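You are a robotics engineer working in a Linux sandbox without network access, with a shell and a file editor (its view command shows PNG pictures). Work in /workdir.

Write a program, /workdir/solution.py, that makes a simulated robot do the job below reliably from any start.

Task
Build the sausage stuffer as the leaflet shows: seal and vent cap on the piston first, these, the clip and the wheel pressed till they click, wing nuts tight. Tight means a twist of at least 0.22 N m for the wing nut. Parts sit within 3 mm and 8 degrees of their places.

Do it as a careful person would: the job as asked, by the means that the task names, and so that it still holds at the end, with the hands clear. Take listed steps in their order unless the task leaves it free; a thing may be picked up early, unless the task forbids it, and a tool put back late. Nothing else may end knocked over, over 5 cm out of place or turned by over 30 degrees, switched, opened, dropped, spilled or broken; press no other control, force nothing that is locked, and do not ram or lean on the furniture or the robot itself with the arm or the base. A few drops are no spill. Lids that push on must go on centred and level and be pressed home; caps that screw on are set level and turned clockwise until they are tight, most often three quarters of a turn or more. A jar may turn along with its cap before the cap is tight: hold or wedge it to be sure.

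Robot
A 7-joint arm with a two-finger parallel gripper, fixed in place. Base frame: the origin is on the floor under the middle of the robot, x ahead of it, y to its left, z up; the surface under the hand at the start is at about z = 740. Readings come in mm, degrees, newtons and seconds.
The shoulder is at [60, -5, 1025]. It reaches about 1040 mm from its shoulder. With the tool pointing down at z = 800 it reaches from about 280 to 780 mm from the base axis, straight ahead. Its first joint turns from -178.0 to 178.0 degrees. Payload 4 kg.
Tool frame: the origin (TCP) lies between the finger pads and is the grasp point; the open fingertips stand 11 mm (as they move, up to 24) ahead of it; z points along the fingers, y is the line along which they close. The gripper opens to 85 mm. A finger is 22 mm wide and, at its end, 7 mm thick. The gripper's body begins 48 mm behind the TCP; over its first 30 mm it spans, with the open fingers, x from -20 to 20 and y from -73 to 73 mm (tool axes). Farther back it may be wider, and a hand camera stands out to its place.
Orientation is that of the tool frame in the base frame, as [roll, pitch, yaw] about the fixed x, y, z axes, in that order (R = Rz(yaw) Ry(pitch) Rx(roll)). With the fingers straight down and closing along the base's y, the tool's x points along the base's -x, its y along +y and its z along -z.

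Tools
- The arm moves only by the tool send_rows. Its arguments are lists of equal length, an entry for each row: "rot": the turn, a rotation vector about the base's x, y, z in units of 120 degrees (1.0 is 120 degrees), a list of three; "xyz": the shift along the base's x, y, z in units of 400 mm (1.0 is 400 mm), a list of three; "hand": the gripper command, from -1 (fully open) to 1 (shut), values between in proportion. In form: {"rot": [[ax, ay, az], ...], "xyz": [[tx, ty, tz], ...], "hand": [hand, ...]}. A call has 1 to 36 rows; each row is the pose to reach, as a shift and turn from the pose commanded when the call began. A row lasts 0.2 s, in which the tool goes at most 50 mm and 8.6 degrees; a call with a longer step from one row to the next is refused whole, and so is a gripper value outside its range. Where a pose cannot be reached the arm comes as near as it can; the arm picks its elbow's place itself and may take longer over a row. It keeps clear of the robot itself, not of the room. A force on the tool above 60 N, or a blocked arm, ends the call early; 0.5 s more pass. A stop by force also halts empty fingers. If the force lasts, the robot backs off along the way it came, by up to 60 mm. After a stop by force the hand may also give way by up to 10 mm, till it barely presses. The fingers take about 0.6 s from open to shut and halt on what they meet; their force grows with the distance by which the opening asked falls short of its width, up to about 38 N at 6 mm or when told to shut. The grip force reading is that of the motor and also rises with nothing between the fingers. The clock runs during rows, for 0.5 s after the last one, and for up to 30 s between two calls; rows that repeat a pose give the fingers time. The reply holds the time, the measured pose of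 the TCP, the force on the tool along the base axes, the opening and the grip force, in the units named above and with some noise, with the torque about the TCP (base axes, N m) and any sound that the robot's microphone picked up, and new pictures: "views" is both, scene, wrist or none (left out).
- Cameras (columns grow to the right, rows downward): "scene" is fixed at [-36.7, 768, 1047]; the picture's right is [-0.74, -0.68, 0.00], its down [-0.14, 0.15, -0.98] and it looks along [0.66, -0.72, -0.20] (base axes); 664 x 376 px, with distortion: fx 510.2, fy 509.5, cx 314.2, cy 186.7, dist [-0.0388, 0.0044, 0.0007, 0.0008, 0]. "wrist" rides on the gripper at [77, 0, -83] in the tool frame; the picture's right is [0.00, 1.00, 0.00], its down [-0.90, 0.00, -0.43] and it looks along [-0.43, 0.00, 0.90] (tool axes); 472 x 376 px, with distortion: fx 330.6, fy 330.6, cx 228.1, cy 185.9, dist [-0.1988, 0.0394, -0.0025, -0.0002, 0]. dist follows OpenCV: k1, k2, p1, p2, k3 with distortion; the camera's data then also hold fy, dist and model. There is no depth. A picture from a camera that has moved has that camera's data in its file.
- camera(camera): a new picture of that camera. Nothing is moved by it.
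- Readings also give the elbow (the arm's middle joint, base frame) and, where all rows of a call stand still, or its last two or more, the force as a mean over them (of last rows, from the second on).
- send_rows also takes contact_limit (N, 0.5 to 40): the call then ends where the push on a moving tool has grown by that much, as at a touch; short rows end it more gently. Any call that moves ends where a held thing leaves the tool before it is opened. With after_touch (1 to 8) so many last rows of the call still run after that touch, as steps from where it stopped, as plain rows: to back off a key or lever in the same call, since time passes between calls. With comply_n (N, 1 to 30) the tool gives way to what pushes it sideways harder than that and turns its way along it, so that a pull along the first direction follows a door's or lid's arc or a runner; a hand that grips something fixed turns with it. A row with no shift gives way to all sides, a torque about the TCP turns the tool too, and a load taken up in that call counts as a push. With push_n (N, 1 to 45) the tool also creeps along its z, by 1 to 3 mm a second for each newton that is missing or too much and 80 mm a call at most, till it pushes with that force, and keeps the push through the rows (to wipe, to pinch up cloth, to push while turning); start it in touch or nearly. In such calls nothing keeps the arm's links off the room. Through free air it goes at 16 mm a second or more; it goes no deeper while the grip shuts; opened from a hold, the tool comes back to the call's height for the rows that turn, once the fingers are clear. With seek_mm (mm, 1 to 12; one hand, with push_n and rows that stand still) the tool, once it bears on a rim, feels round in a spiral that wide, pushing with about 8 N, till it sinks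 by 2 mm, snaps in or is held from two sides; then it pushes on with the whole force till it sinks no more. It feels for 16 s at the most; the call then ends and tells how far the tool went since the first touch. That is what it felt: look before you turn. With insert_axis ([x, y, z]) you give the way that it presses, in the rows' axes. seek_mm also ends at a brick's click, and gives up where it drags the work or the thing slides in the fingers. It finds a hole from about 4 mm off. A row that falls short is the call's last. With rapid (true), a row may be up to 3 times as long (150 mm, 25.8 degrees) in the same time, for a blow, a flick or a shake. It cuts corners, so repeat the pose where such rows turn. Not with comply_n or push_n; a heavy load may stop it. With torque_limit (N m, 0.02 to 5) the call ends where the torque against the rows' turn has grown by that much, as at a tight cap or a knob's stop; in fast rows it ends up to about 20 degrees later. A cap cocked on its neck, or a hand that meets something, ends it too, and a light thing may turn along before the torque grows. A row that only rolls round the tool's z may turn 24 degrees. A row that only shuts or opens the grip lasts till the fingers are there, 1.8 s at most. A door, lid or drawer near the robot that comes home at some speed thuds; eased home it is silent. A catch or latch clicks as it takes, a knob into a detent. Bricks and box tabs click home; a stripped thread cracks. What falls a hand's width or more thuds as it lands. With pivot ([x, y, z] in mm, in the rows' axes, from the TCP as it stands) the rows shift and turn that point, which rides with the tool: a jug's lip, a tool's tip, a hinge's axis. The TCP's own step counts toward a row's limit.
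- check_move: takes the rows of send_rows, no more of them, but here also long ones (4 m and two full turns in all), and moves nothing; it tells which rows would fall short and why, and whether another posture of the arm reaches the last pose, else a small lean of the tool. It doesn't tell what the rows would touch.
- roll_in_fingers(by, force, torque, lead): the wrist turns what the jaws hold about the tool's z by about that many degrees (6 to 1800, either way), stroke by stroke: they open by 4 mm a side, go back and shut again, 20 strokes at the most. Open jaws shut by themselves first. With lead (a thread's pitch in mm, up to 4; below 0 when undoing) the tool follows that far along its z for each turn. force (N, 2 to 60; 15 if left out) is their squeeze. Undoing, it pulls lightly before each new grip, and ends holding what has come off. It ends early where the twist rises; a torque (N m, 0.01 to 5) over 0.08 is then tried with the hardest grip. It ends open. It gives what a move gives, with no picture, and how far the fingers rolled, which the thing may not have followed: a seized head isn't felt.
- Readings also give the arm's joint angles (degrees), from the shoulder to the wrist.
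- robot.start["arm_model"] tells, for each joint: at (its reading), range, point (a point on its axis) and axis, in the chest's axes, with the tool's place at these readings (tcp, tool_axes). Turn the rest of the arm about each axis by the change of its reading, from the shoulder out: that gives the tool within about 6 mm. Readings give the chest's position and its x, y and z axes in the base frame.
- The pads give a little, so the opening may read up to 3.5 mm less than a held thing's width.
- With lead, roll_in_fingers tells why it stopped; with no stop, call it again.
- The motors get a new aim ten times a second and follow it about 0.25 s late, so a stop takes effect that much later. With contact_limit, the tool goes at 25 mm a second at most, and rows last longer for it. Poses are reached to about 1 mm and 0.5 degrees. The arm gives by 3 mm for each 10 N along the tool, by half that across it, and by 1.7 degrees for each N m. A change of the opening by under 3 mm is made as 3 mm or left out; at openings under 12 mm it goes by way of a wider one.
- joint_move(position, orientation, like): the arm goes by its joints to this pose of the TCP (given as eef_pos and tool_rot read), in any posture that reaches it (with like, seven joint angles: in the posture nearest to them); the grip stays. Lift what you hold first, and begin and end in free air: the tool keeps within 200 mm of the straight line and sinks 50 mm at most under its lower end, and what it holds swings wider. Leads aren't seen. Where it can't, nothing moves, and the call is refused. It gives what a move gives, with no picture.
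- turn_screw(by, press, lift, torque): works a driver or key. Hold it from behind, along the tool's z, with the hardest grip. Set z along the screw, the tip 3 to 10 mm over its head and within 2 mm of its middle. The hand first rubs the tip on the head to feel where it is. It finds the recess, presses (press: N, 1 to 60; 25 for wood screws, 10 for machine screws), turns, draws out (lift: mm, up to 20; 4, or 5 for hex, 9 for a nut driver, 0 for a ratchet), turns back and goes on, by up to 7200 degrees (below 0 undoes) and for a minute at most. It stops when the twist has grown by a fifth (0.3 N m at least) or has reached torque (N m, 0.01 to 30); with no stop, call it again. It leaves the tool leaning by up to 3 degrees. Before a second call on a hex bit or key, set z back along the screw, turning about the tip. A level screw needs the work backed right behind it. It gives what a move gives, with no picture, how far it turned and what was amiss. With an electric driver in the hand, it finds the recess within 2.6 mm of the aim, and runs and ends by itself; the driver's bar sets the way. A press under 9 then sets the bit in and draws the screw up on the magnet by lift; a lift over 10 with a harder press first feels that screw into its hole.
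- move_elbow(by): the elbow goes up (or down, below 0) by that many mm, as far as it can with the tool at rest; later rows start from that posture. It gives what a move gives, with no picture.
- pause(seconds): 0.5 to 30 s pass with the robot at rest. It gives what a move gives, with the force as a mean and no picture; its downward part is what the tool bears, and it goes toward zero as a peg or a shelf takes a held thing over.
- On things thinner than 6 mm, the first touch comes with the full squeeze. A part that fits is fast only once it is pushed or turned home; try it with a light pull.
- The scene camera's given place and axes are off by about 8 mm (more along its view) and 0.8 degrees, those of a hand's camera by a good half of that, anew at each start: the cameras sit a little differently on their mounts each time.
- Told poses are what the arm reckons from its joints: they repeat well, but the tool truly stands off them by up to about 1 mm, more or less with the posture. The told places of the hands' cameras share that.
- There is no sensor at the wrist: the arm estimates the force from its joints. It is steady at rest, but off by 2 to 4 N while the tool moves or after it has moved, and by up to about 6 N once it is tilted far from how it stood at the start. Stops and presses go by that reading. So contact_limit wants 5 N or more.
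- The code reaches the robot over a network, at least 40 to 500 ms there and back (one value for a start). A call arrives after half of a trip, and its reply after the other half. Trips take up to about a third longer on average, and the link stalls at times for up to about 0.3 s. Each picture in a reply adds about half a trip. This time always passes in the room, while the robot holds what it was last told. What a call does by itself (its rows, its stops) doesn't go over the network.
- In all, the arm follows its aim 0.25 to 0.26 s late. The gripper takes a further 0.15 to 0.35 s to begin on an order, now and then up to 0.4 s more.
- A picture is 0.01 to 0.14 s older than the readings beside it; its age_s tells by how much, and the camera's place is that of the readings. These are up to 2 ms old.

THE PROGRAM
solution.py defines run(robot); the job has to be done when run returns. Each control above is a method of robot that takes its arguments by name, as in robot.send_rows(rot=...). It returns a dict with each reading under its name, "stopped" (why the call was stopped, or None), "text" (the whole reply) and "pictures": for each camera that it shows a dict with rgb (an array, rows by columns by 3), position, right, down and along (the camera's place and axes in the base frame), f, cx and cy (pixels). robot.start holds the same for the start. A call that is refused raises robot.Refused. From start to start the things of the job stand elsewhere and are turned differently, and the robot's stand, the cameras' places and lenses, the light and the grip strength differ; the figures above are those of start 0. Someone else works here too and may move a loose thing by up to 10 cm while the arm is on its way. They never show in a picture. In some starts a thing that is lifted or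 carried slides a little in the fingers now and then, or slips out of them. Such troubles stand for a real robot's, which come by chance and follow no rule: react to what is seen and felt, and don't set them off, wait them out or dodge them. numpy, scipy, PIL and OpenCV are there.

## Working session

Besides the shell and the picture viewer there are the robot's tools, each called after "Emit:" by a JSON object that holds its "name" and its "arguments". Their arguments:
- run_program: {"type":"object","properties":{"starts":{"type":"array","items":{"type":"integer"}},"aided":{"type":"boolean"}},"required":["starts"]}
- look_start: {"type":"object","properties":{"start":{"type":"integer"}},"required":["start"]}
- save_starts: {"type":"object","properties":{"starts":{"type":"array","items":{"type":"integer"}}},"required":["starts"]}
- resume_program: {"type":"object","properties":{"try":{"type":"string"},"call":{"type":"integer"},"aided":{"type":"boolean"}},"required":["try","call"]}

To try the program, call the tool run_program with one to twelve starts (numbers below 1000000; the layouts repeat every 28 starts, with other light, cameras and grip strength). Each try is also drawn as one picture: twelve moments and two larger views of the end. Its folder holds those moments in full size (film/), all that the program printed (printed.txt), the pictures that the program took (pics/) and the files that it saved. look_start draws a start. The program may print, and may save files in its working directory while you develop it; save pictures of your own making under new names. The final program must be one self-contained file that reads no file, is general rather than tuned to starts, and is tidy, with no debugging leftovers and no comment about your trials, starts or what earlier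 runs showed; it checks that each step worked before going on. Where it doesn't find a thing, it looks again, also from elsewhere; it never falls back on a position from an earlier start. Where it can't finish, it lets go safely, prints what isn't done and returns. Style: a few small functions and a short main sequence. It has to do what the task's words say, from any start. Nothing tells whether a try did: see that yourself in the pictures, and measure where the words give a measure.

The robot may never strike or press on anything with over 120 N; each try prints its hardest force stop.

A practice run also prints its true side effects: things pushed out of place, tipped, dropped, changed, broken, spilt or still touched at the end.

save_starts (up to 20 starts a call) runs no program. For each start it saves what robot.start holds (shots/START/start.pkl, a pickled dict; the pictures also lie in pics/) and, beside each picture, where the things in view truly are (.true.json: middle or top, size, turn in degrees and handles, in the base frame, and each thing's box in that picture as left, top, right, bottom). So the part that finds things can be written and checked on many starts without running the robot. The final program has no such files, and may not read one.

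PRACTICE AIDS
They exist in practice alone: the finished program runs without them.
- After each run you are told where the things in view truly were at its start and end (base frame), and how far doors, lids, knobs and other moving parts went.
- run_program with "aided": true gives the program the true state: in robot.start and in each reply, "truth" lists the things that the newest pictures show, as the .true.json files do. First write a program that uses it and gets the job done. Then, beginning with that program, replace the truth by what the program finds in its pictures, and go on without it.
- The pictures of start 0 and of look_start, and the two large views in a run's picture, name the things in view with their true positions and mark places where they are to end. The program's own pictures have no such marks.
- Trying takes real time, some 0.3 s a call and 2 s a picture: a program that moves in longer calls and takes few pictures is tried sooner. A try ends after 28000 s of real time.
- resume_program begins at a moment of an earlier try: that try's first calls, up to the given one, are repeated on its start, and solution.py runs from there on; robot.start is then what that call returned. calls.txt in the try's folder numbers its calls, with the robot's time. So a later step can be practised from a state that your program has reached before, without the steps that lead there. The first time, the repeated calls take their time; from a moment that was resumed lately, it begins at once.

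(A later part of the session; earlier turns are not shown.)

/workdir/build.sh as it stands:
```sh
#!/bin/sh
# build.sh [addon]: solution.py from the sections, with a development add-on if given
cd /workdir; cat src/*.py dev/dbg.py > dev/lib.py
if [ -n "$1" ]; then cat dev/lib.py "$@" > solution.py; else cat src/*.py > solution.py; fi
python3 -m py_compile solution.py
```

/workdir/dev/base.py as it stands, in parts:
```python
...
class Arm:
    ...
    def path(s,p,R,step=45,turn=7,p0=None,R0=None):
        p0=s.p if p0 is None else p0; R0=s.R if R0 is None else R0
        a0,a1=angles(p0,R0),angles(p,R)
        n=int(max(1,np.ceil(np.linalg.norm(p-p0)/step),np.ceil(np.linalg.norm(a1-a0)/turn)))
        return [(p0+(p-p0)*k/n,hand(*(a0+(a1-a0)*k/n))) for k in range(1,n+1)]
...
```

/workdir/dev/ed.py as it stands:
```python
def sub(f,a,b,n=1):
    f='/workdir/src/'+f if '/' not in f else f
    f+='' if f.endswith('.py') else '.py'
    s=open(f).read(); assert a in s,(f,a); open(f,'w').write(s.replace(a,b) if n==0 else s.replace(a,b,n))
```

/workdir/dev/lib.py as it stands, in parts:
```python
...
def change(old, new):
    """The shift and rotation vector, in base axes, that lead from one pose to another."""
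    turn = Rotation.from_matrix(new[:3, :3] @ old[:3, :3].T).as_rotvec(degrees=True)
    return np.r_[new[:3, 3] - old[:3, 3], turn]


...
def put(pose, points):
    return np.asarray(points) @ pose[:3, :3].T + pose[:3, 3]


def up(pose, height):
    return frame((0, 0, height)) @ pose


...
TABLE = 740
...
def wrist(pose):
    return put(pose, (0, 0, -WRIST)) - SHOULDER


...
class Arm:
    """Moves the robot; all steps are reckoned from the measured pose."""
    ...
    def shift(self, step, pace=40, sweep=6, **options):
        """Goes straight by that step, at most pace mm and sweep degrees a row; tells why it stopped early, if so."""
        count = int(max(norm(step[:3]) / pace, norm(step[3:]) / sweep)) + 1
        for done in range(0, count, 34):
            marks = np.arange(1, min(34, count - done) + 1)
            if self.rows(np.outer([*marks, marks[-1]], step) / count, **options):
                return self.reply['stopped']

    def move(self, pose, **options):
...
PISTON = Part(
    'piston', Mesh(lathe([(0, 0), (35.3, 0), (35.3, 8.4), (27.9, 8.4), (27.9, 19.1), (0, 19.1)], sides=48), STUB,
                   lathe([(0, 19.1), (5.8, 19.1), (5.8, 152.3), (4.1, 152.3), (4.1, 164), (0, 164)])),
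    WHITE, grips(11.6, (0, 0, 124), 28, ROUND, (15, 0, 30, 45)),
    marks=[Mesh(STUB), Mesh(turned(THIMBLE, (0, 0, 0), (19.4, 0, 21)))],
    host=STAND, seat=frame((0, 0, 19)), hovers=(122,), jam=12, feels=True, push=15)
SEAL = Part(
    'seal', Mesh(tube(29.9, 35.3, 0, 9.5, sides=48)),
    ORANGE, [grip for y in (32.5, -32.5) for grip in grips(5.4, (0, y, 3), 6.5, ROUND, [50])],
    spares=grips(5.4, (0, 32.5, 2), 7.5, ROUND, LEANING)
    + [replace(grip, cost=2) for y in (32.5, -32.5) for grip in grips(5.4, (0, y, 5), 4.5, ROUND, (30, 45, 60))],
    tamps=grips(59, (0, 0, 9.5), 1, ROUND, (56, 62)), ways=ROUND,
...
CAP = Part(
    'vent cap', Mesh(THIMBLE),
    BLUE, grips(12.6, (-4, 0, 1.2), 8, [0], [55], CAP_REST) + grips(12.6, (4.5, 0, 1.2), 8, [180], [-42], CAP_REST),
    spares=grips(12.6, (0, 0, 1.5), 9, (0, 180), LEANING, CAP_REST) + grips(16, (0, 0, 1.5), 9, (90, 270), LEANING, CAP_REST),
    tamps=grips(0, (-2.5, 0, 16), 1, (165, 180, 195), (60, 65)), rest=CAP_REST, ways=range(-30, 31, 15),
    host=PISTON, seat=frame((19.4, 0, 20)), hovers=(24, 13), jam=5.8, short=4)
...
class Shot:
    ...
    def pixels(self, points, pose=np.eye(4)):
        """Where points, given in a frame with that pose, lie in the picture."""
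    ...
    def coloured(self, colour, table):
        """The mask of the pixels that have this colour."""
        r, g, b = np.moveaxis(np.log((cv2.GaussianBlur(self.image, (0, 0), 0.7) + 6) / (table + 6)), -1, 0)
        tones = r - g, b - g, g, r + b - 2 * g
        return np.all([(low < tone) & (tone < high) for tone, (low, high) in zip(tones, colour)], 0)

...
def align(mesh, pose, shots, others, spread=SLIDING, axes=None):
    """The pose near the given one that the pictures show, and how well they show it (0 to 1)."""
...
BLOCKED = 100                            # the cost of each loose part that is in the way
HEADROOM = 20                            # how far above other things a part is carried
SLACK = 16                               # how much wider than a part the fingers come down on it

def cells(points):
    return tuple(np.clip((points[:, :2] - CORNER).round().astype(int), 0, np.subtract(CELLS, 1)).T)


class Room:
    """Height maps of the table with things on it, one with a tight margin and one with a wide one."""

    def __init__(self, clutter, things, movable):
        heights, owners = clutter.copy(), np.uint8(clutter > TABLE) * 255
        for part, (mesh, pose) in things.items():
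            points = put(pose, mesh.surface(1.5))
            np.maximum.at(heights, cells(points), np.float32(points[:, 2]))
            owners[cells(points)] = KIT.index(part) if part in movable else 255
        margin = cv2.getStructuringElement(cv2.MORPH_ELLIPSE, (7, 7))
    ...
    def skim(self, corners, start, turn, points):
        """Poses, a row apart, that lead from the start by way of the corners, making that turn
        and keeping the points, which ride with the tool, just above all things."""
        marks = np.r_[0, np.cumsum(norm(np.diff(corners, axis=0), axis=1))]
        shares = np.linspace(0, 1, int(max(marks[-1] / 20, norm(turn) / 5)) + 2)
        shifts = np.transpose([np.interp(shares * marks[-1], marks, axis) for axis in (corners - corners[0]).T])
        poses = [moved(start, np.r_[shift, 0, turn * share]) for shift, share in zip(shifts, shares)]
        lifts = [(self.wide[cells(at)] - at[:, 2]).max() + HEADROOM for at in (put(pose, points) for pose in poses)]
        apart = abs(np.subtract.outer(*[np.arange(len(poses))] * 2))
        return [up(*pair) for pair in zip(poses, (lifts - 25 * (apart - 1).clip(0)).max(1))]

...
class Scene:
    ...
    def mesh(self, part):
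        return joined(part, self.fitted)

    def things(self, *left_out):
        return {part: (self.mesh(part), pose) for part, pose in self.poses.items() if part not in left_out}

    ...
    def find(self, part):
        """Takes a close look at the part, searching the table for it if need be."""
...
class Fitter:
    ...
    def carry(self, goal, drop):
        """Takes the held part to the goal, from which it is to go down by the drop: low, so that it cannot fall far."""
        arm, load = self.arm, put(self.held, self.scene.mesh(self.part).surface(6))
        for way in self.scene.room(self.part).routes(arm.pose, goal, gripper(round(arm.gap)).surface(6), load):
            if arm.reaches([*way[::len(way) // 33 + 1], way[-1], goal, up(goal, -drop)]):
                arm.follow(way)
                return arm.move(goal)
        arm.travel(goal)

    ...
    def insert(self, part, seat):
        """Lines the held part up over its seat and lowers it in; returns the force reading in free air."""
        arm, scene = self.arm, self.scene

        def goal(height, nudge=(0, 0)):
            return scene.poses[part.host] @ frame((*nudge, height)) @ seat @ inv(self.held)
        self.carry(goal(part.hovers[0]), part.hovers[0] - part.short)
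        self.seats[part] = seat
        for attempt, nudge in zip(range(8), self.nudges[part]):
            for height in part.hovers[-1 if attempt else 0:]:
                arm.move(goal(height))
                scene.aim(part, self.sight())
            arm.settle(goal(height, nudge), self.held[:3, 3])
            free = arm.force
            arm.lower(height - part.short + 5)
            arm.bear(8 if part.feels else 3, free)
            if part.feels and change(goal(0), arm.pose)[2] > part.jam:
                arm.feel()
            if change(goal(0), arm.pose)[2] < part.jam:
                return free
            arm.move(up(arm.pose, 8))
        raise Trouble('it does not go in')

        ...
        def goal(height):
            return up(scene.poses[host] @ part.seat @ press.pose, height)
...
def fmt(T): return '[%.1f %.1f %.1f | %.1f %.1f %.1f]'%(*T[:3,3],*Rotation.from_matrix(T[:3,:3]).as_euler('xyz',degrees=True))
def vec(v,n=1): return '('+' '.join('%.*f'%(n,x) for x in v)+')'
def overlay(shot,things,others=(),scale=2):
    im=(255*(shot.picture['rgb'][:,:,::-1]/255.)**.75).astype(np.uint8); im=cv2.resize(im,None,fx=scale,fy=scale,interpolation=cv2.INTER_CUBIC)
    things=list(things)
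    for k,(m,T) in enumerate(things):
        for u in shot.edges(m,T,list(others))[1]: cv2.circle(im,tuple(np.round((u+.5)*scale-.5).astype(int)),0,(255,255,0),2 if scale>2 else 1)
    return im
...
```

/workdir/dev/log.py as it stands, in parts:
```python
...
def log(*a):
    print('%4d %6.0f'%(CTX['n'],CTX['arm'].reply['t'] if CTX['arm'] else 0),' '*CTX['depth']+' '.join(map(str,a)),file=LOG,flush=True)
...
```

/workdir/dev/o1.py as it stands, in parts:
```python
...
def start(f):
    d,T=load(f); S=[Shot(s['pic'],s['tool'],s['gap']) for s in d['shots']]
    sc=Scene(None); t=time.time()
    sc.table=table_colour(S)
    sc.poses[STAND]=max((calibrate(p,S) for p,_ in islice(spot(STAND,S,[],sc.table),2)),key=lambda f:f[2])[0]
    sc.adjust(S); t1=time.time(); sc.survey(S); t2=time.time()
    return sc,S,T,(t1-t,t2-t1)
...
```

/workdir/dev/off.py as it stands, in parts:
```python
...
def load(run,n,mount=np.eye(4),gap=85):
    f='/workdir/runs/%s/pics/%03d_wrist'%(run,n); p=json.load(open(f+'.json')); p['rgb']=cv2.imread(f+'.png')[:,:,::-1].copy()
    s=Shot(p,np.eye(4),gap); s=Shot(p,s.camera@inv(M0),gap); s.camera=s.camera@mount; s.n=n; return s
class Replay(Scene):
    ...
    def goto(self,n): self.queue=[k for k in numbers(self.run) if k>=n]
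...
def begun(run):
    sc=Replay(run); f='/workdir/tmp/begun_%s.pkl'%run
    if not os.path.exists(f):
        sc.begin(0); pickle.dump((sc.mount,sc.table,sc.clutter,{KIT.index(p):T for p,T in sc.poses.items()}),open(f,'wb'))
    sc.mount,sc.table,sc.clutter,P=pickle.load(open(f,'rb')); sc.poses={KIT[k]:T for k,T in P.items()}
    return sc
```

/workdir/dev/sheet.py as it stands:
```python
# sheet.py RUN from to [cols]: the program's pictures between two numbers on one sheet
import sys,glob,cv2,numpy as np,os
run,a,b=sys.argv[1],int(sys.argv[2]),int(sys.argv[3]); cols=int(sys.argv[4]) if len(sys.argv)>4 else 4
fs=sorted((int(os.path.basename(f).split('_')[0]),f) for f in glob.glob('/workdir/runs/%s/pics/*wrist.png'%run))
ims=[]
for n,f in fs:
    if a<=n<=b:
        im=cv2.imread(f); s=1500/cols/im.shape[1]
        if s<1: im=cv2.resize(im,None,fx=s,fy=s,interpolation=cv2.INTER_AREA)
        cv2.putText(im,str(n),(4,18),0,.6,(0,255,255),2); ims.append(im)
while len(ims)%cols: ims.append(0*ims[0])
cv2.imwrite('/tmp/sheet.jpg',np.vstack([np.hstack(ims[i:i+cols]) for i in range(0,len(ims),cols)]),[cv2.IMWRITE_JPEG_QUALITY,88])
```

View /tmp/sheet.jpg

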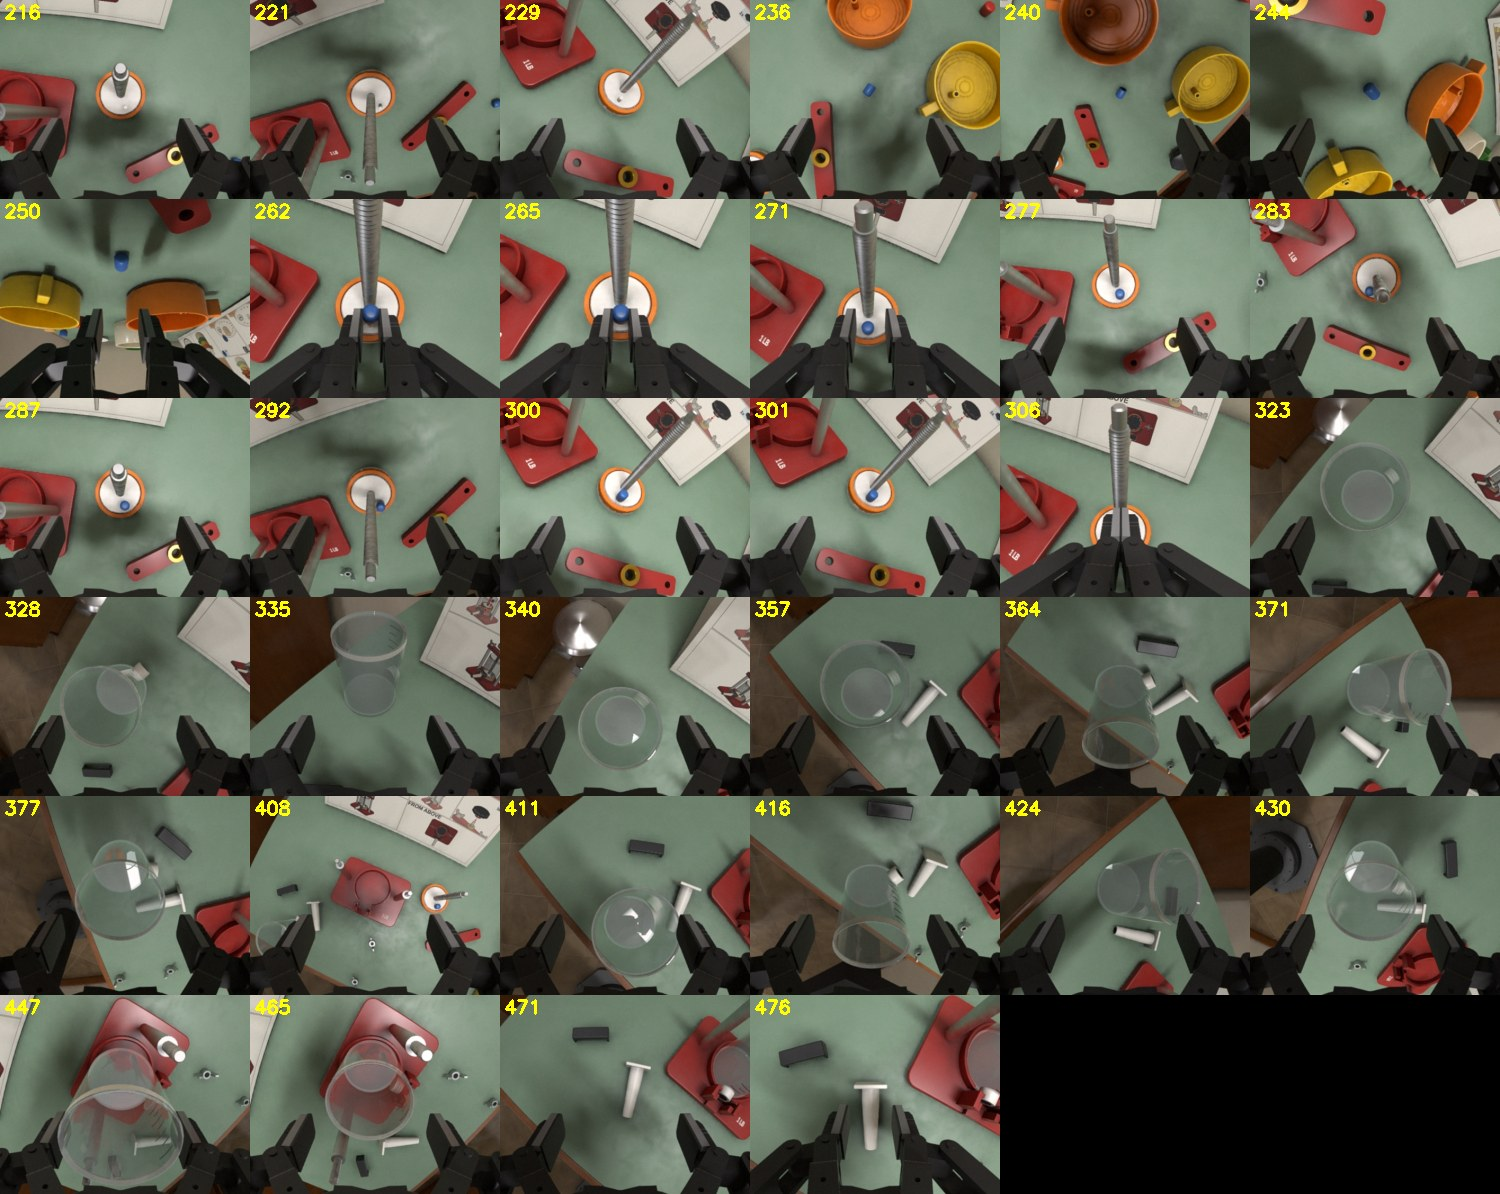

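```bash
cd /workdir; python3 - <<'EOF'
import glob,os
L=[l.split() for l in open('runs/070_start134/calls.txt')]
cams=[int(l[0]) for l in L if l[3]=='camera']
ns=sorted(int(os.path.basename(f).split('_')[0]) for f in glob.glob('runs/070_start134/pics/*wrist.png'))[1:]
m=dict(zip(ns,cams)); a,b=m[377],m[408]
print(' '.join('%s:%s:%s'%(l[0],l[1],l[3]) for l in L[a-1:b]))
EOF
```

```text
337:589.0:camera 338:591.5:send_rows 339:592.9:send_rows 340:593.9:send_rows 341:594.9:send_rows 342:595.9:send_rows 343:598.0:send_rows 344:598.7:check_move 345:600.5:send_rows 346:608.1:send_rows 347:609.1:send_rows 348:610.1:send_rows 349:611.1:send_rows 350:611.9:send_rows 351:613.1:send_rows 352:614.1:send_rows 353:614.8:check_move 354:616.1:send_rows 355:624.5:send_rows 356:625.5:send_rows 357:626.3:send_rows 358:627.4:send_rows 359:630.0:send_rows 360:631.0:send_rows 361:632.4:send_rows 362:633.6:send_rows 363:635.0:send_rows 364:637.7:joint_move 365:638.7:send_rows 366:638.8:camera
```

```bash
cd /workdir; cat > dev/x7.py <<'EOF'


LIMIT=358
_n2=Arm.note
def note(self,o):
    CTX['loud']=CTX['n']>340
    try: return _n2(self,o)
    finally:
        if CTX['loud']: log('   q',vec(self.angles,0),'elbow',o['elbow'],o['text'][:200].replace('\n',' | ') if o['stopped'] else '')
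        if CTX['loud'] and o['stopped']: self.robot.r.camera(camera='scene')
Arm.note=note
EOF
./build.sh dev/log.py dev/x7.py
```

```text
(no output)
```

Emit:
{"name": "run_program", "arguments": {"starts": [134], "aided": true}}

```text
start 134: the program ran to its end; ended at 619 s after 358 calls; force stops 0; side effects: stuffer nozzle is still touched; picture: runs/071_start134/film.png
truly, at the start (base frame, mm): stuffer stand middle [590.0, 256.0, 824.0], turned -88.0 degrees; stuffer barrel middle [649.0, 497.0, 797.0], turned 78.0 degrees; stuffing nozzle middle [469.0, 364.0, 751.0], turned -81.0 degrees; stuffer piston middle [647.0, 105.0, 822.0], turned -149.0 degrees; stuffer crosshead middle [572.0, 12.0, 751.0], turned 126.0 degrees; nozzle clip middle [500.0, 450.0, 748.0], turned -48.0 degrees; piston seal middle [416.0, 516.0, 745.0], turned -3.0 degrees; vent cap middle [500.0, 102.0, 746.0], turned 38.0 degrees; wing nut middle [371.0, 193.0, 750.0], turned -144.0 degrees; wing nut middle [464.0, 131.0, 750.0], turned 8.0 degrees; hand wheel middle [391.0, -23.0, 752.0], turned -20.0 degrees
truly, at the end (base frame, mm): stuffer stand middle [590.0, 256.0, 824.0], turned -88.0 degrees; stuffer barrel middle [594.0, 256.0, 811.0], turned -88.0 degrees; stuffing nozzle middle [512.0, 253.0, 809.0], turned -88.0 degrees; stuffer piston middle [647.0, 105.0, 822.0], turned -150.0 degrees; stuffer crosshead middle [572.0, 12.0, 751.0], turned 126.0 degrees; nozzle clip middle [500.0, 450.0, 748.0], turned -48.0 degrees; piston seal middle [647.0, 105.0, 754.0], turned -44.0 degrees; vent cap middle [630.0, 95.0, 768.0], turned -153.0 degrees; wing nut middle [371.0, 193.0, 750.0], turned -144.0 degrees; wing nut middle [464.0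, 131.0, 750.0], turned 8.0 degrees; hand wheel middle [391.0, -23.0, 752.0], turned -20.0 degrees; leaflet middle [854.0, 268.0, 873.0], turned -89.0 degrees; yellow sprouting tier middle [466.0, -169.0, 761.0], turned 61.0 degrees
cut at the call limit
```

```bash
cd /workdir; cat > solution.py <<'EOF'
def run(robot):
    print(robot.start['text'])
    robot.camera(camera='scene'); robot.camera(camera='wrist')
EOF
```

```text
(no output)
```

Emit:
{"name": "resume_program", "arguments": {"try": "070_start134", "call": 352, "aided": true}}

```text
start 134: the program ran to its end; ended at 614 s after 2 calls; force stops 1, the hardest at 79 N; side effects: stuffer barrel is still touched; picture: runs/072_start134/film.png
truly, at the start (base frame, mm): stuffer stand middle [590.0, 256.0, 824.0], turned -88.0 degrees; stuffer barrel middle [649.0, 497.0, 797.0], turned 78.0 degrees; stuffing nozzle middle [469.0, 364.0, 751.0], turned -81.0 degrees; stuffer piston middle [647.0, 105.0, 822.0], turned -149.0 degrees; stuffer crosshead middle [572.0, 12.0, 751.0], turned 126.0 degrees; nozzle clip middle [500.0, 450.0, 748.0], turned -48.0 degrees; piston seal middle [416.0, 516.0, 745.0], turned -3.0 degrees; vent cap middle [500.0, 102.0, 746.0], turned 38.0 degrees; wing nut middle [371.0, 193.0, 750.0], turned -144.0 degrees; wing nut middle [464.0, 131.0, 750.0], turned 8.0 degrees; hand wheel middle [391.0, -23.0, 752.0], turned -20.0 degrees
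truly, at the end (base frame, mm): stuffer stand middle [590.0, 256.0, 824.0], turned -88.0 degrees; stuffer barrel middle [598.0, 248.0, 906.0], turned -78.0 degrees; stuffing nozzle middle [469.0, 364.0, 751.0], turned -81.0 degrees; stuffer piston middle [643.0, 106.0, 822.0], turned -151.0 degrees; stuffer crosshead middle [572.0, 12.0, 751.0], turned 126.0 degrees; nozzle clip middle [500.0, 450.0, 748.0], turned -48.0 degrees; piston seal middle [643.0, 106.0, 754.0], turned -41.0 degrees; vent cap middle [626.0, 97.0, 768.0], turned -138.0 degrees; wing nut middle [371.0, 193.0, 750.0], turned -144.0 degrees; wing nut middle [478.0, 198.0, 750.0], turned 37.0 degrees; hand wheel middle [391.0, -23.0, 752.0], turned -20.0 degrees; leaflet middle [854.0, 268.0, 873.0], turned -89.0 degrees
t: 614.1
eef_pos: [603.2, 248.6, 925.9]
tool_rot: [179.7, 1.1, -88.1]
contact_force: [-1.2, -3.5, 3.9]
ft_torque: [0.08, 0.09, 0.08]
finger_gap: 77.1
gripper_force: 30.4
joint angles: [41.1, 47.7, 38.3, 63.0, -29.1, 77.9, -94.5]
elbow: [300.9, 201.1, 1305.0]
joints allow a turn about the tool's z of: [90.0, -310.0]
chest position: [-0.2, -0.0, 1024.8]
chest axes: [[1.0, 0.0001, 0.0001], [-0.0001, 1.0, 0.0001], [-0.0001, -0.0001, 1.0]]
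stops so far: 1, the hardest at 79 N
stopped in row 2: the force on the tool passed its limit at 79 N (the readings are from after the stop); the commanded pose is now the measured one
```

```bash
cd /workdir/runs/072_start134; ls pics; python3 - <<'EOF'
import cv2,glob,numpy as np
fs=sorted(glob.glob('pics/*.png')); print(fs)
a=cv2.imread([f for f in fs if 'scene' in f][-1]); b=cv2.imread([f for f in fs if 'wrist' in f][-1])
cv2.imwrite('/tmp/a.jpg',np.hstack([cv2.resize(a[40:300,150:450],None,fx=752/260,fy=752/260)[:752],cv2.resize(b,None,fx=2,fy=2)]))
EOF
```

```text
395_scene.json
395_scene.png
396_wrist.json
396_wrist.png
['pics/395_scene.png', 'pics/396_wrist.png']
```

View /tmp/a.jpg

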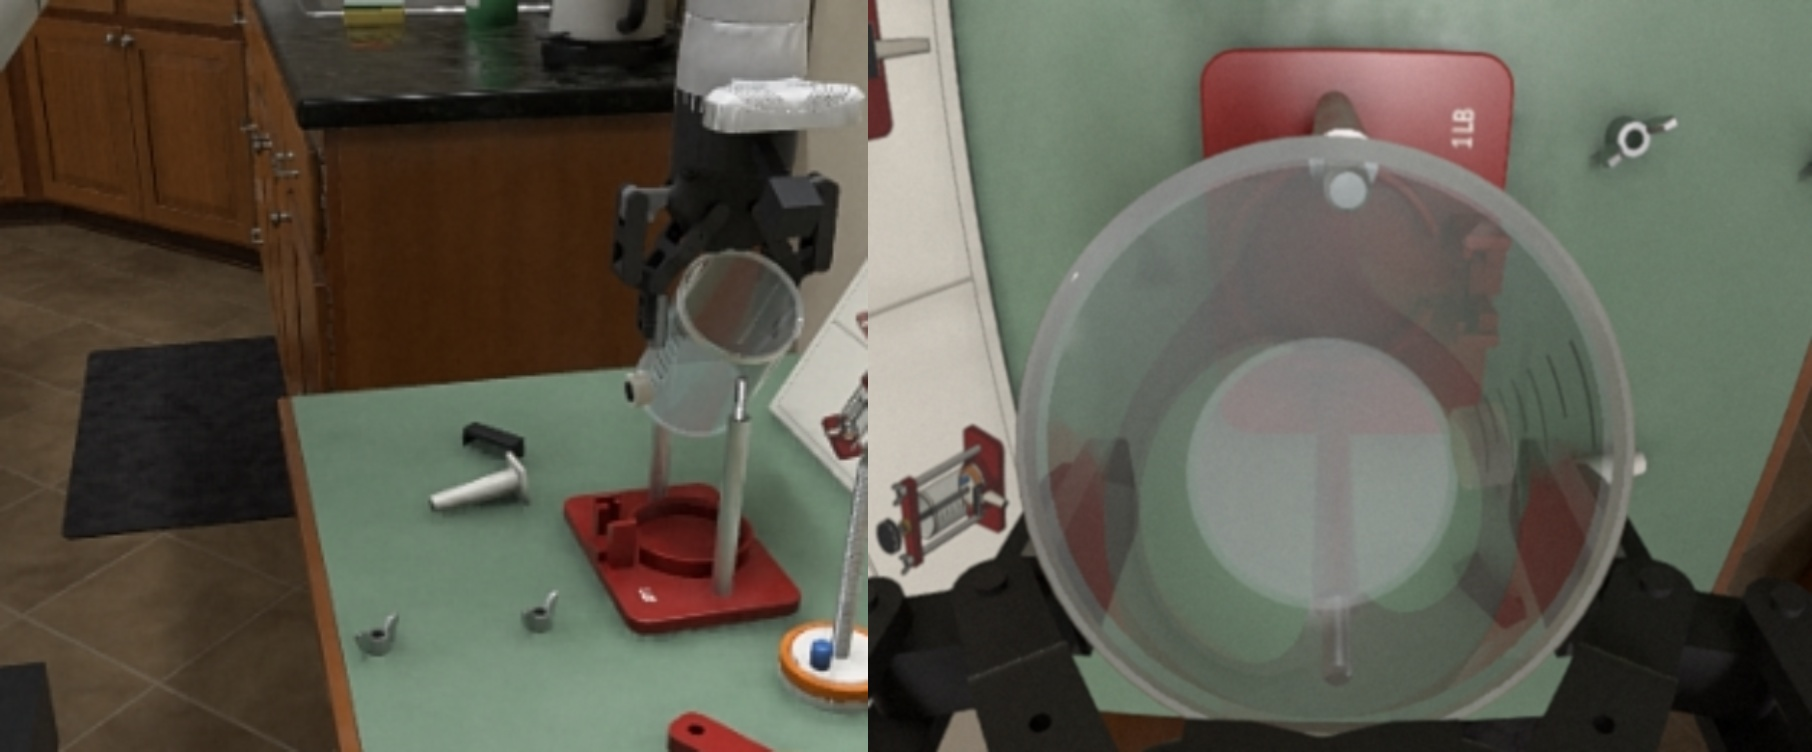

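Emit:
{"name": "resume_program", "arguments": {"try": "070_start134", "call": 346, "aided": true}}

```text
start 134: the program ran to its end; ended at 608 s after 2 calls; force stops 0; side effects: stuffer barrel is still touched; picture: runs/073_start134/film.png
truly, at the start (base frame, mm): stuffer stand middle [590.0, 256.0, 824.0], turned -88.0 degrees; stuffer barrel middle [649.0, 497.0, 797.0], turned 78.0 degrees; stuffing nozzle middle [469.0, 364.0, 751.0], turned -81.0 degrees; stuffer piston middle [647.0, 105.0, 822.0], turned -149.0 degrees; stuffer crosshead middle [572.0, 12.0, 751.0], turned 126.0 degrees; nozzle clip middle [500.0, 450.0, 748.0], turned -48.0 degrees; piston seal middle [416.0, 516.0, 745.0], turned -3.0 degrees; vent cap middle [500.0, 102.0, 746.0], turned 38.0 degrees; wing nut middle [371.0, 193.0, 750.0], turned -144.0 degrees; wing nut middle [464.0, 131.0, 750.0], turned 8.0 degrees; hand wheel middle [391.0, -23.0, 752.0], turned -20.0 degrees
truly, at the end (base frame, mm): stuffer stand middle [590.0, 256.0, 824.0], turned -88.0 degrees; stuffer barrel middle [594.0, 261.0, 927.0], turned -87.0 degrees; stuffing nozzle middle [469.0, 364.0, 751.0], turned -81.0 degrees; stuffer piston middle [643.0, 106.0, 822.0], turned -151.0 degrees; stuffer crosshead middle [572.0, 12.0, 751.0], turned 126.0 degrees; nozzle clip middle [500.0, 450.0, 748.0], turned -48.0 degrees; piston seal middle [643.0, 106.0, 754.0], turned -41.0 degrees; vent cap middle [626.0, 97.0, 768.0], turned -138.0 degrees; wing nut middle [371.0, 193.0, 750.0], turned -144.0 degrees; wing nut middle [478.0, 198.0, 750.0], turned 37.0 degrees; hand wheel middle [391.0, -23.0, 752.0], turned -20.0 degrees; leaflet middle [854.0, 268.0, 873.0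], turned -89.0 degrees
t: 608.1
eef_pos: [600.9, 247.5, 985.0]
tool_rot: [-180.0, -0.1, -88.5]
contact_force: [-3.2, -8.7, 12.2]
ft_torque: [-0.26, 0.5, 0.15]
finger_gap: 78.0
gripper_force: 32.9
joint angles: [41.5, 45.6, 40.8, 56.2, -27.8, 86.6, -97.0]
elbow: [291.9, 196.1, 1316.0]
joints allow a turn about the tool's z of: [90.0, -300.0]
chest position: [-0.4, -0.4, 1024.8]
chest axes: [[1.0, 0.0, 0.0004], [0.0, 1.0, 0.0004], [-0.0004, -0.0004, 1.0]]
```

Emit:
{"name": "resume_program", "arguments": {"try": "070_start134", "call": 344, "aided": true}}

```text
start 134: the program ran to its end; ended at 599 s after 2 calls; force stops 0; side effects: stuffer barrel is still touched; picture: runs/074_start134/film.png
truly, at the start (base frame, mm): stuffer stand middle [590.0, 256.0, 824.0], turned -88.0 degrees; stuffer barrel middle [649.0, 497.0, 797.0], turned 78.0 degrees; stuffing nozzle middle [469.0, 364.0, 751.0], turned -81.0 degrees; stuffer piston middle [647.0, 105.0, 822.0], turned -149.0 degrees; stuffer crosshead middle [572.0, 12.0, 751.0], turned 126.0 degrees; nozzle clip middle [500.0, 450.0, 748.0], turned -48.0 degrees; piston seal middle [416.0, 516.0, 745.0], turned -3.0 degrees; vent cap middle [500.0, 102.0, 746.0], turned 38.0 degrees; wing nut middle [371.0, 193.0, 750.0], turned -144.0 degrees; wing nut middle [464.0, 131.0, 750.0], turned 8.0 degrees; hand wheel middle [391.0, -23.0, 752.0], turned -20.0 degrees
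truly, at the end (base frame, mm): stuffer stand middle [590.0, 256.0, 824.0], turned -88.0 degrees; stuffer barrel middle [428.0, 428.0, 797.0], turned 79.0 degrees; stuffing nozzle middle [469.0, 364.0, 751.0], turned -81.0 degrees; stuffer piston middle [643.0, 106.0, 822.0], turned -151.0 degrees; stuffer crosshead middle [572.0, 12.0, 751.0], turned 126.0 degrees; nozzle clip middle [500.0, 450.0, 748.0], turned -48.0 degrees; piston seal middle [643.0, 106.0, 754.0], turned -41.0 degrees; vent cap middle [626.0, 97.0, 768.0], turned -138.0 degrees; wing nut middle [371.0, 193.0, 750.0], turned -144.0 degrees; wing nut middle [478.0, 198.0, 750.0], turned 37.0 degrees; hand wheel middle [391.0, -23.0, 752.0], turned -20.0 degrees
every row is in reach
```

```bash
cd /workdir/runs/073_start134; python3 - <<'EOF'
import cv2,glob,numpy as np
fs=sorted(glob.glob('pics/*.png')); print(fs)
a=cv2.imread([f for f in fs if 'scene' in f][-1]); b=cv2.imread([f for f in fs if 'wrist' in f][-1])
cv2.imwrite('/tmp/a.jpg',np.hstack([cv2.resize(a[0:260,200:450],None,fx=564/260,fy=564/260)[:564],cv2.resize(b,None,fx=1.5,fy=1.5)]))
EOF
```

```text
['pics/389_scene.png', 'pics/390_wrist.png']
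```

View /tmp/a.jpg

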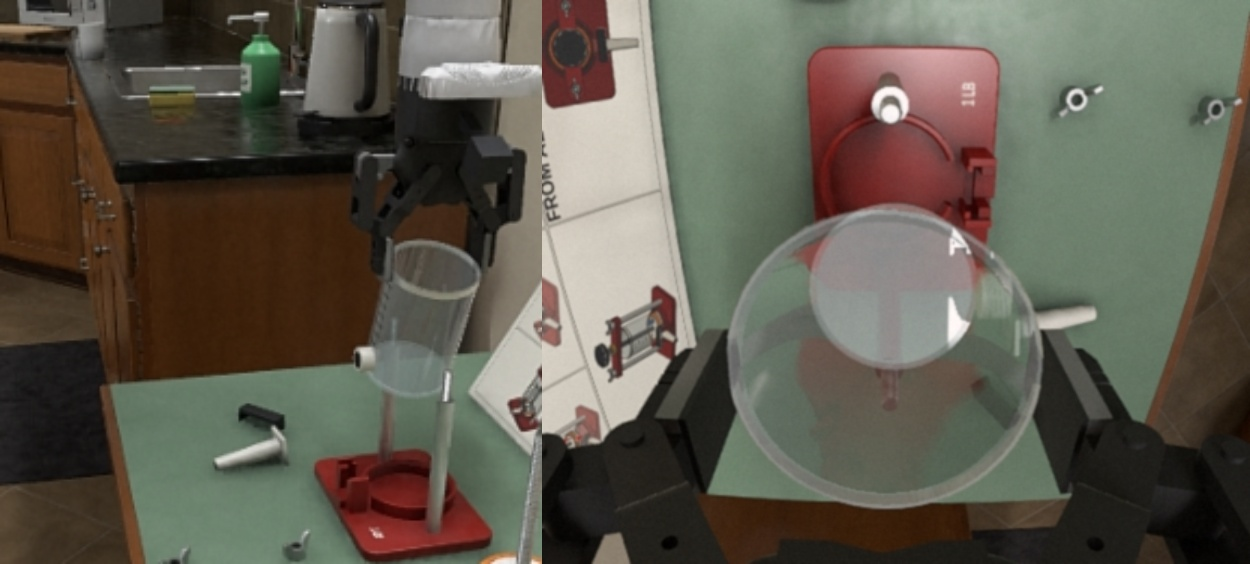

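```bash
cd /workdir; python3 - <<'EOF'
import glob,re,numpy as np
n=0
for f in sorted(glob.glob('runs/*/log.txt')):
    for l in open(f):
        m=re.search(r'SIGHT (.*?) px ([\d.]+) old est-true \((.*?)\) yaw \S+ tilt (\d+)',l)
        if m:
            n+=1; v=np.array(m[3].split(),float)
            if np.linalg.norm(v)>3.5 or (int(m[4])>4 and int(m[4])<170 and 'nozzle' not in m[1]): print(f.split('/')[1],l.split()[0],m[1],'px',m[2],v,'tilt',m[4])
print(n)
EOF
grep -h -o "TROUBLE.*gap" runs/06[01]*/log.txt runs/05*/log.txt | sort | uniq -c | sort -rn | head -30
```

```text
027_start2 828 wheel px 10.1 [0.4 0.2 7. ] tilt 0
029_start12 223 vent cap px 1.4 [-2.7 -0.1  0.7] tilt 6
029_start12 225 vent cap px 1.7 [-1.8  0.3  1.6] tilt 6
029_start12 231 vent cap px 1.5 [-2.5  0.1  1.5] tilt 6
029_start12 238 vent cap px 0.9 [-1.8  0.4  1.2] tilt 6
029_start19 314 vent cap px 1.3 [ 0.2 -2.6 -2.6] tilt 2
029_start19 321 vent cap px 1.3 [-0.2 -2.9 -2.2] tilt 2
029_start19 336 vent cap px 0.3 [-0.3 -2.8 -2.1] tilt 2
029_start19 440 nozzle px 10.0 [-0.3  1.3  4.4] tilt 15
029_start22 88 seal px 2.4 [ 0.6 -0.8 -0.4] tilt 7
029_start22 90 seal px 2.3 [ 0.  -0.8 -1. ] tilt 7
029_start22 338 nozzle px 28.9 [-1.9  0.4  6.3] tilt 20
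033_start20 94 seal px 2.7 [-0.2 -0.1 -0.5] tilt 5
033_start20 596 crosshead px 4.8 [-0.4  0.6  3.5] tilt 1
033_start22 94 seal px 1.7 [-0.5 -1.1  0.8] tilt 7
039_start18 349 barrel px 2.5 [-1.1 -0.6  8.9] tilt 1
039_start18 363 barrel px 1.4 [-0.5 -2.   8.1] tilt 1
039_start18 381 barrel px 1.3 [-0.5 -1.1  7.6] tilt 1
039_start18 396 barrel px 7.9 [-0.  -2.6  6.8] tilt 3
039_start18 410 barrel px 2.0 [-0.7 -1.2  5. ] tilt 1
039_start18 423 barrel px 1.2 [-0.2 -1.1  4.2] tilt 1
039_start18 438 barrel px 4.3 [ 0.5 -2.2  3.9] tilt 2
039_start19 289 vent cap px 1.0 [-0.6 -3.6 -2.5] tilt 2
039_start19 297 vent cap px 0.7 [-1.  -3.1 -2.2] tilt 2
039_start19 307 vent cap px 0.8 [-0.6 -3.2 -2.1] tilt 2
039_start19 313 vent cap px 0.8 [-1.1 -3.5 -2.1] tilt 2
039_start19 319 vent cap px 0.2 [-1.6 -3.2 -2.2] tilt 2
039_start19 330 vent cap px 1.2 [-1.5 -3.4 -1.7] tilt 2
039_start19 342 vent cap px 0.8 [-1.1 -3.3 -2.6] tilt 1
039_start19 357 vent cap px 0.5 [-1.8 -3.6 -2.1] tilt 1
039_start19 443 vent cap px 3.4 [ 0.2 -3.6 -2. ] tilt 6
039_start19 445 vent cap px 1.5 [-1.4 -4.3 -3.6] tilt 6
039_start19 600 vent cap px 5.9 [ 0.6 -3.8 -0.5] tilt 3
039_start19 602 vent cap px 0.7 [-0.9 -4.  -3.2] tilt 3
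039_start19 609 vent cap px 0.2 [-1.3 -3.6 -2.4] tilt 3
039_start19 620 vent cap px 0.4 [-1.2 -3.7 -2.7] tilt 3
039_start19 630 vent cap px 0.6 [-0.9 -3.7 -2.3] tilt 3
039_start19 639 vent cap px 0.2 [-1.1 -3.6 -2.6] tilt 3
039_start19 645 vent cap px 0.3 [-0.9 -3.8 -2.2] tilt 3
039_start19 650 vent cap px 0.8 [-0.9 -3.4 -2.7] tilt 3
039_start19 766 vent cap px 5.4 [ 0.7 -4.5 -5.4] tilt 5
039_start19 768 vent cap px 1.0 [-0.1 -5.  -3.1] tilt 4
039_start19 1222 vent cap px 1.2 [-0.1 -3.7 -3.1] tilt 1
039_start22 746 barrel px 10.6 [-6.8 -5.4  0.1] tilt 180
039_start22 758 barrel px 10.8 [-5.1 -0.8 -5.8] tilt 175
045_start4 1571 barrel px 1.6 [-8.2  1.8 -0. ] tilt 180
054_start25 412 seal px 2.3 [-0.2 -0.4 -0. ] tilt 6
054_start25 414 seal px 2.3 [-0.2  0.  -0.2] tilt 7
056_start112 234 vent cap px 10.9 [2.4 2.  4.5] tilt 7
056_start112 236 vent cap px 0.7 [ 1.3  1.1 -0. ] tilt 8
056_start112 307 barrel px 7.8 [ 0.3 -1.4  5.3] tilt 4
056_start114 693 crosshead px 6.4 [0.2 0.1 4.2] tilt 0
056_start115 300 barrel px 1.9 [ 0.3 -1.4  3.4] tilt 1
056_start115 313 barrel px 7.7 [-0.6  0.4  1.3] tilt 6
056_start115 353 barrel px 2.8 [ 1.7 -1.2  3.4] tilt 1
056_start115 380 barrel px 15.0 [-1.7  1.7  1.6] tilt 11
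056_start115 389 barrel px 11.0 [ 1.8 -1.4  2.2] tilt 9
056_start116 117 seal px 1.1 [-0.4  0.3  1.1] tilt 5
056_start116 119 seal px 2.7 [-0.6  0.7  0.2] tilt 5
056_start116 495 piston px 1.6 [-0.3 -0.3  9.5] tilt 0
056_start117 213 vent cap px 1.9 [0.3 2.2 0.3] tilt 7
056_start117 215 vent cap px 2.0 [0.  1.9 0.1] tilt 7
061_start110 534 crosshead px 5.7 [-0.7  0.8  3.9] tilt 0
061_start114 1841 seal px 5.9 [0.  0.2 5.5] tilt 2
061_start127 552 crosshead px 5.2 [-0.2 -0.7  3.7] tilt 0
061_start22 355 barrel px 4.5 [ 0.8 -1.5  3.1] tilt 2
061_start25 95 seal px 3.1 [ 1.  -0.9  1.2] tilt 6
1035
     20 TROUBLE it slipped out of the fingers gap
      3 TROUBLE the vent cap is not where it was gap
      2 TROUBLE the wing nut is not where it was gap
      2 TROUBLE the seal keeps lying the wrong way gap
      2 TROUBLE the crosshead is not where it was gap
      2 TROUBLE it is not on its seat gap
      2 TROUBLE it has not clicked gap
      1 TROUBLE there is no room to take it off gap
      1 TROUBLE the wheel is not where it was gap
      1 TROUBLE the seal cannot be gripped gap
      1 TROUBLE the fingers missed the wing nut gap
      1 TROUBLE the fingers missed the clip gap
      1 TROUBLE the crosshead cannot be gripped gap
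      1 TROUBLE the clip keeps lying the wrong way gap
      1 TROUBLE the clip is not where it was gap
      1 TROUBLE it does not go in gap
```

```bash
cd /workdir; ./build.sh; export OMP_NUM_THREADS=1 OPENBLAS_NUM_THREADS=1; python3 dev/sheet.py 070_start136 230 420 8; cd dev; cat > t_.py <<'EOF'
from off import *
run='070_start134'; sc=begun(run); sc.fitted=(SEAL,); del sc.poses[SEAL]; del sc.poses[CAP]
sc.goto(287); sc.find(PISTON); print(fmt(sc.poses[PISTON]))
ims=[]
for n,gap in ((271,22),(277,85),(283,85),(301,85)):
    shot=load(run,n,sc.mount,gap); pose=up(sc.poses[PISTON],4)@CAP.seat; others=sc.things().values()
    found,match=align(CAP.mesh,pose,[shot],others,(1,1,5,1,1,5))
    fill=shot.fill(shot.coloured(CAP.colour,sc.table),CAP.mesh,found,others)
    print(n,vec(change(pose,found)),match,fill)
    u,v=shot.pixels(CAP.mesh.corners,found).mean(0).astype(int)
    im=overlay(shot,[(CAP.mesh,found)],others); k=im.shape[0]/376
    a=cv2.resize(im[int(k*(v-30)):int(k*(v+30)),int(k*(u-30)):int(k*(u+30))],(360,360),interpolation=cv2.INTER_CUBIC)
    b=cv2.resize(np.uint8(shot.coloured(CAP.colour,sc.table))[v-30:v+30,u-30:u+30]*255,(360,360))
    ims.append(np.vstack([a,np.dstack([b]*3)]))
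cv2.imwrite('/tmp/a.jpg',np.hstack(ims))
EOF
python3 t_.py
```

```text
[642.1 105.4 740.0 | 0.0 0.0 -151.3]
271 (-0.5 -0.1 -2.4 -0.0 -0.1 0.0) 0.6785567873438562 0.7532894736842105
277 (-0.4 0.1 -2.6 -0.0 -0.1 -0.1) 0.6122647350673217 0.6762820512820513
283 (0.1 0.1 -0.7 -0.0 0.0 -0.0) 0.41282325614223575 0.6984732824427481
301 (-0.1 0.1 -2.6 -0.0 -0.0 0.0) 0.7117936003947507 0.7175324675324676
```

View /tmp/a.jpg

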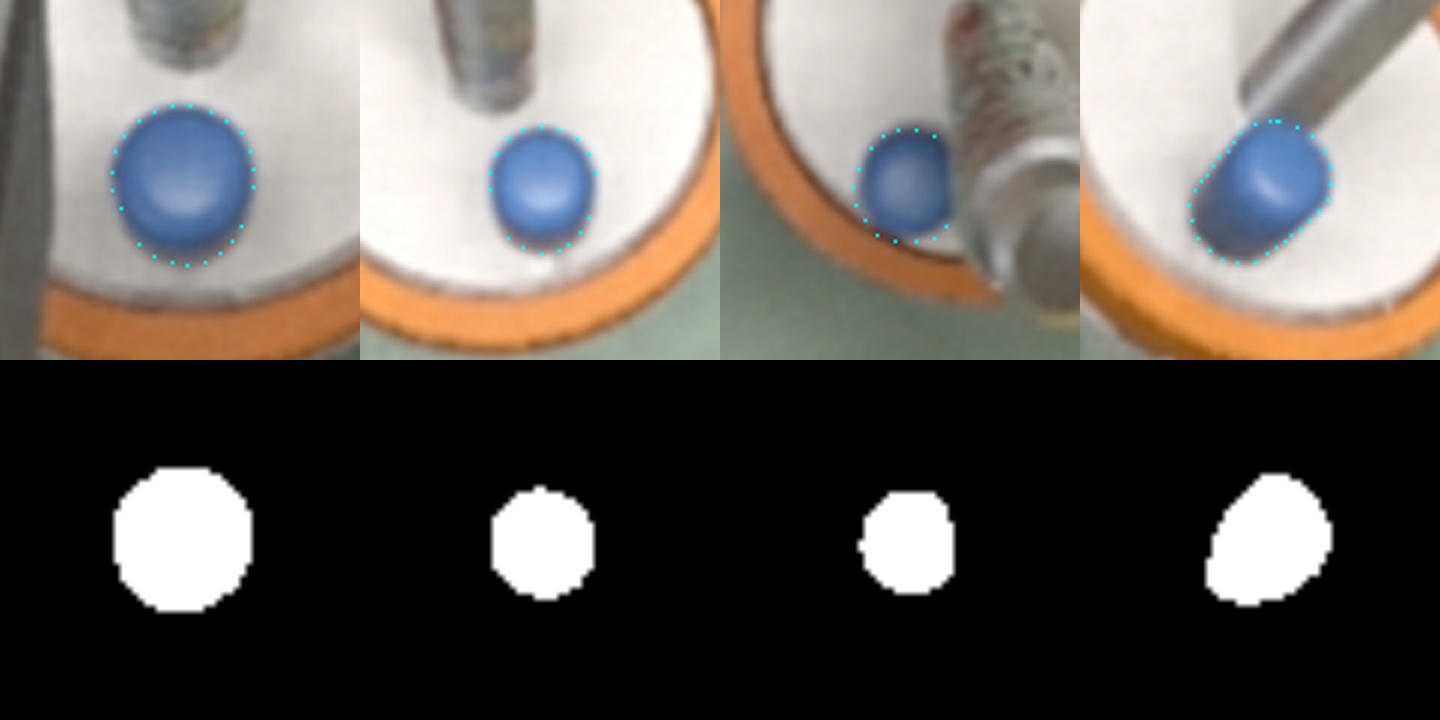

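```bash
cd /workdir/dev; cat > e_.py <<'EOF'
from ed import sub
sub('h_fitter', """                return arm.move(goal)
""", """                return arm.shift(change(arm.pose, goal), contact_limit=10)
""")
sub('h_fitter', """                arm.move(goal(height))
""", """                arm.move(goal(height), contact_limit=12)
""")
sub('f_plan', """        lifts = [(self.wide[cells(at)] - at[:, 2]).max() + HEADROOM for at in (put(pose, points) for pose in poses)]
""", """        lifts = [(overhead(self.wide[cells(at)]) - at[:, 2]).max() for at in (put(pose, points) for pose in poses)]
""")
sub('f_plan', """HEADROOM = 20                            # how far above other things a part is carried
""", "")
sub('f_plan', """class Room:
""", '''def overhead(top):
    """The height at which a part is carried over a thing with that top; over tall things, it has more room to sag."""
    return top + 20 + (top - TABLE) / 10


class Room:
''')
EOF
python3 e_.py; cd ..; grep -n HEADROOM src/*.py; ./build.sh dev/log.py; cat dev/slips.py
```

```text
import glob,re,os,sys,numpy as np
for f in sorted(glob.glob('/workdir/runs/0*/log.txt')):
    run=f.split('/')[-2]
    if not any(run.startswith(a) for a in sys.argv[1:]): continue
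    L=open(f).read().split('\n'); took=None
    for i,l in enumerate(L):
        if re.search(r' take ',l): name=l.split('take ')[1].split(' grip')[0]
        if 'TOOK' in l: took=l; ti=i; tn=name
        if 'TROUBLE it slipped' in l and took:
            g=re.search(r'\[([^|]*)\|',took)
            p0=np.array(g.group(1).split(),float).round() if g else None
            m=[x for x in L[max(ti,i-3):i] if re.match(r' *\d+ +\d+ +\. ',x)]
            p=np.array(re.search(r'\[([^|]*)\|',m[-1]).group(1).split(),float) if m else None
            act=[x.split()[2] for x in L[ti+1:i] if x.split()[2] in('insert','set_down','SIGHT','lower')]
            print(run,tn[:9],'dt',int(l.split()[1])-int(took.split()[1]),'from',p0,'at',None if p is None else p.round(),act[-1:] )
```

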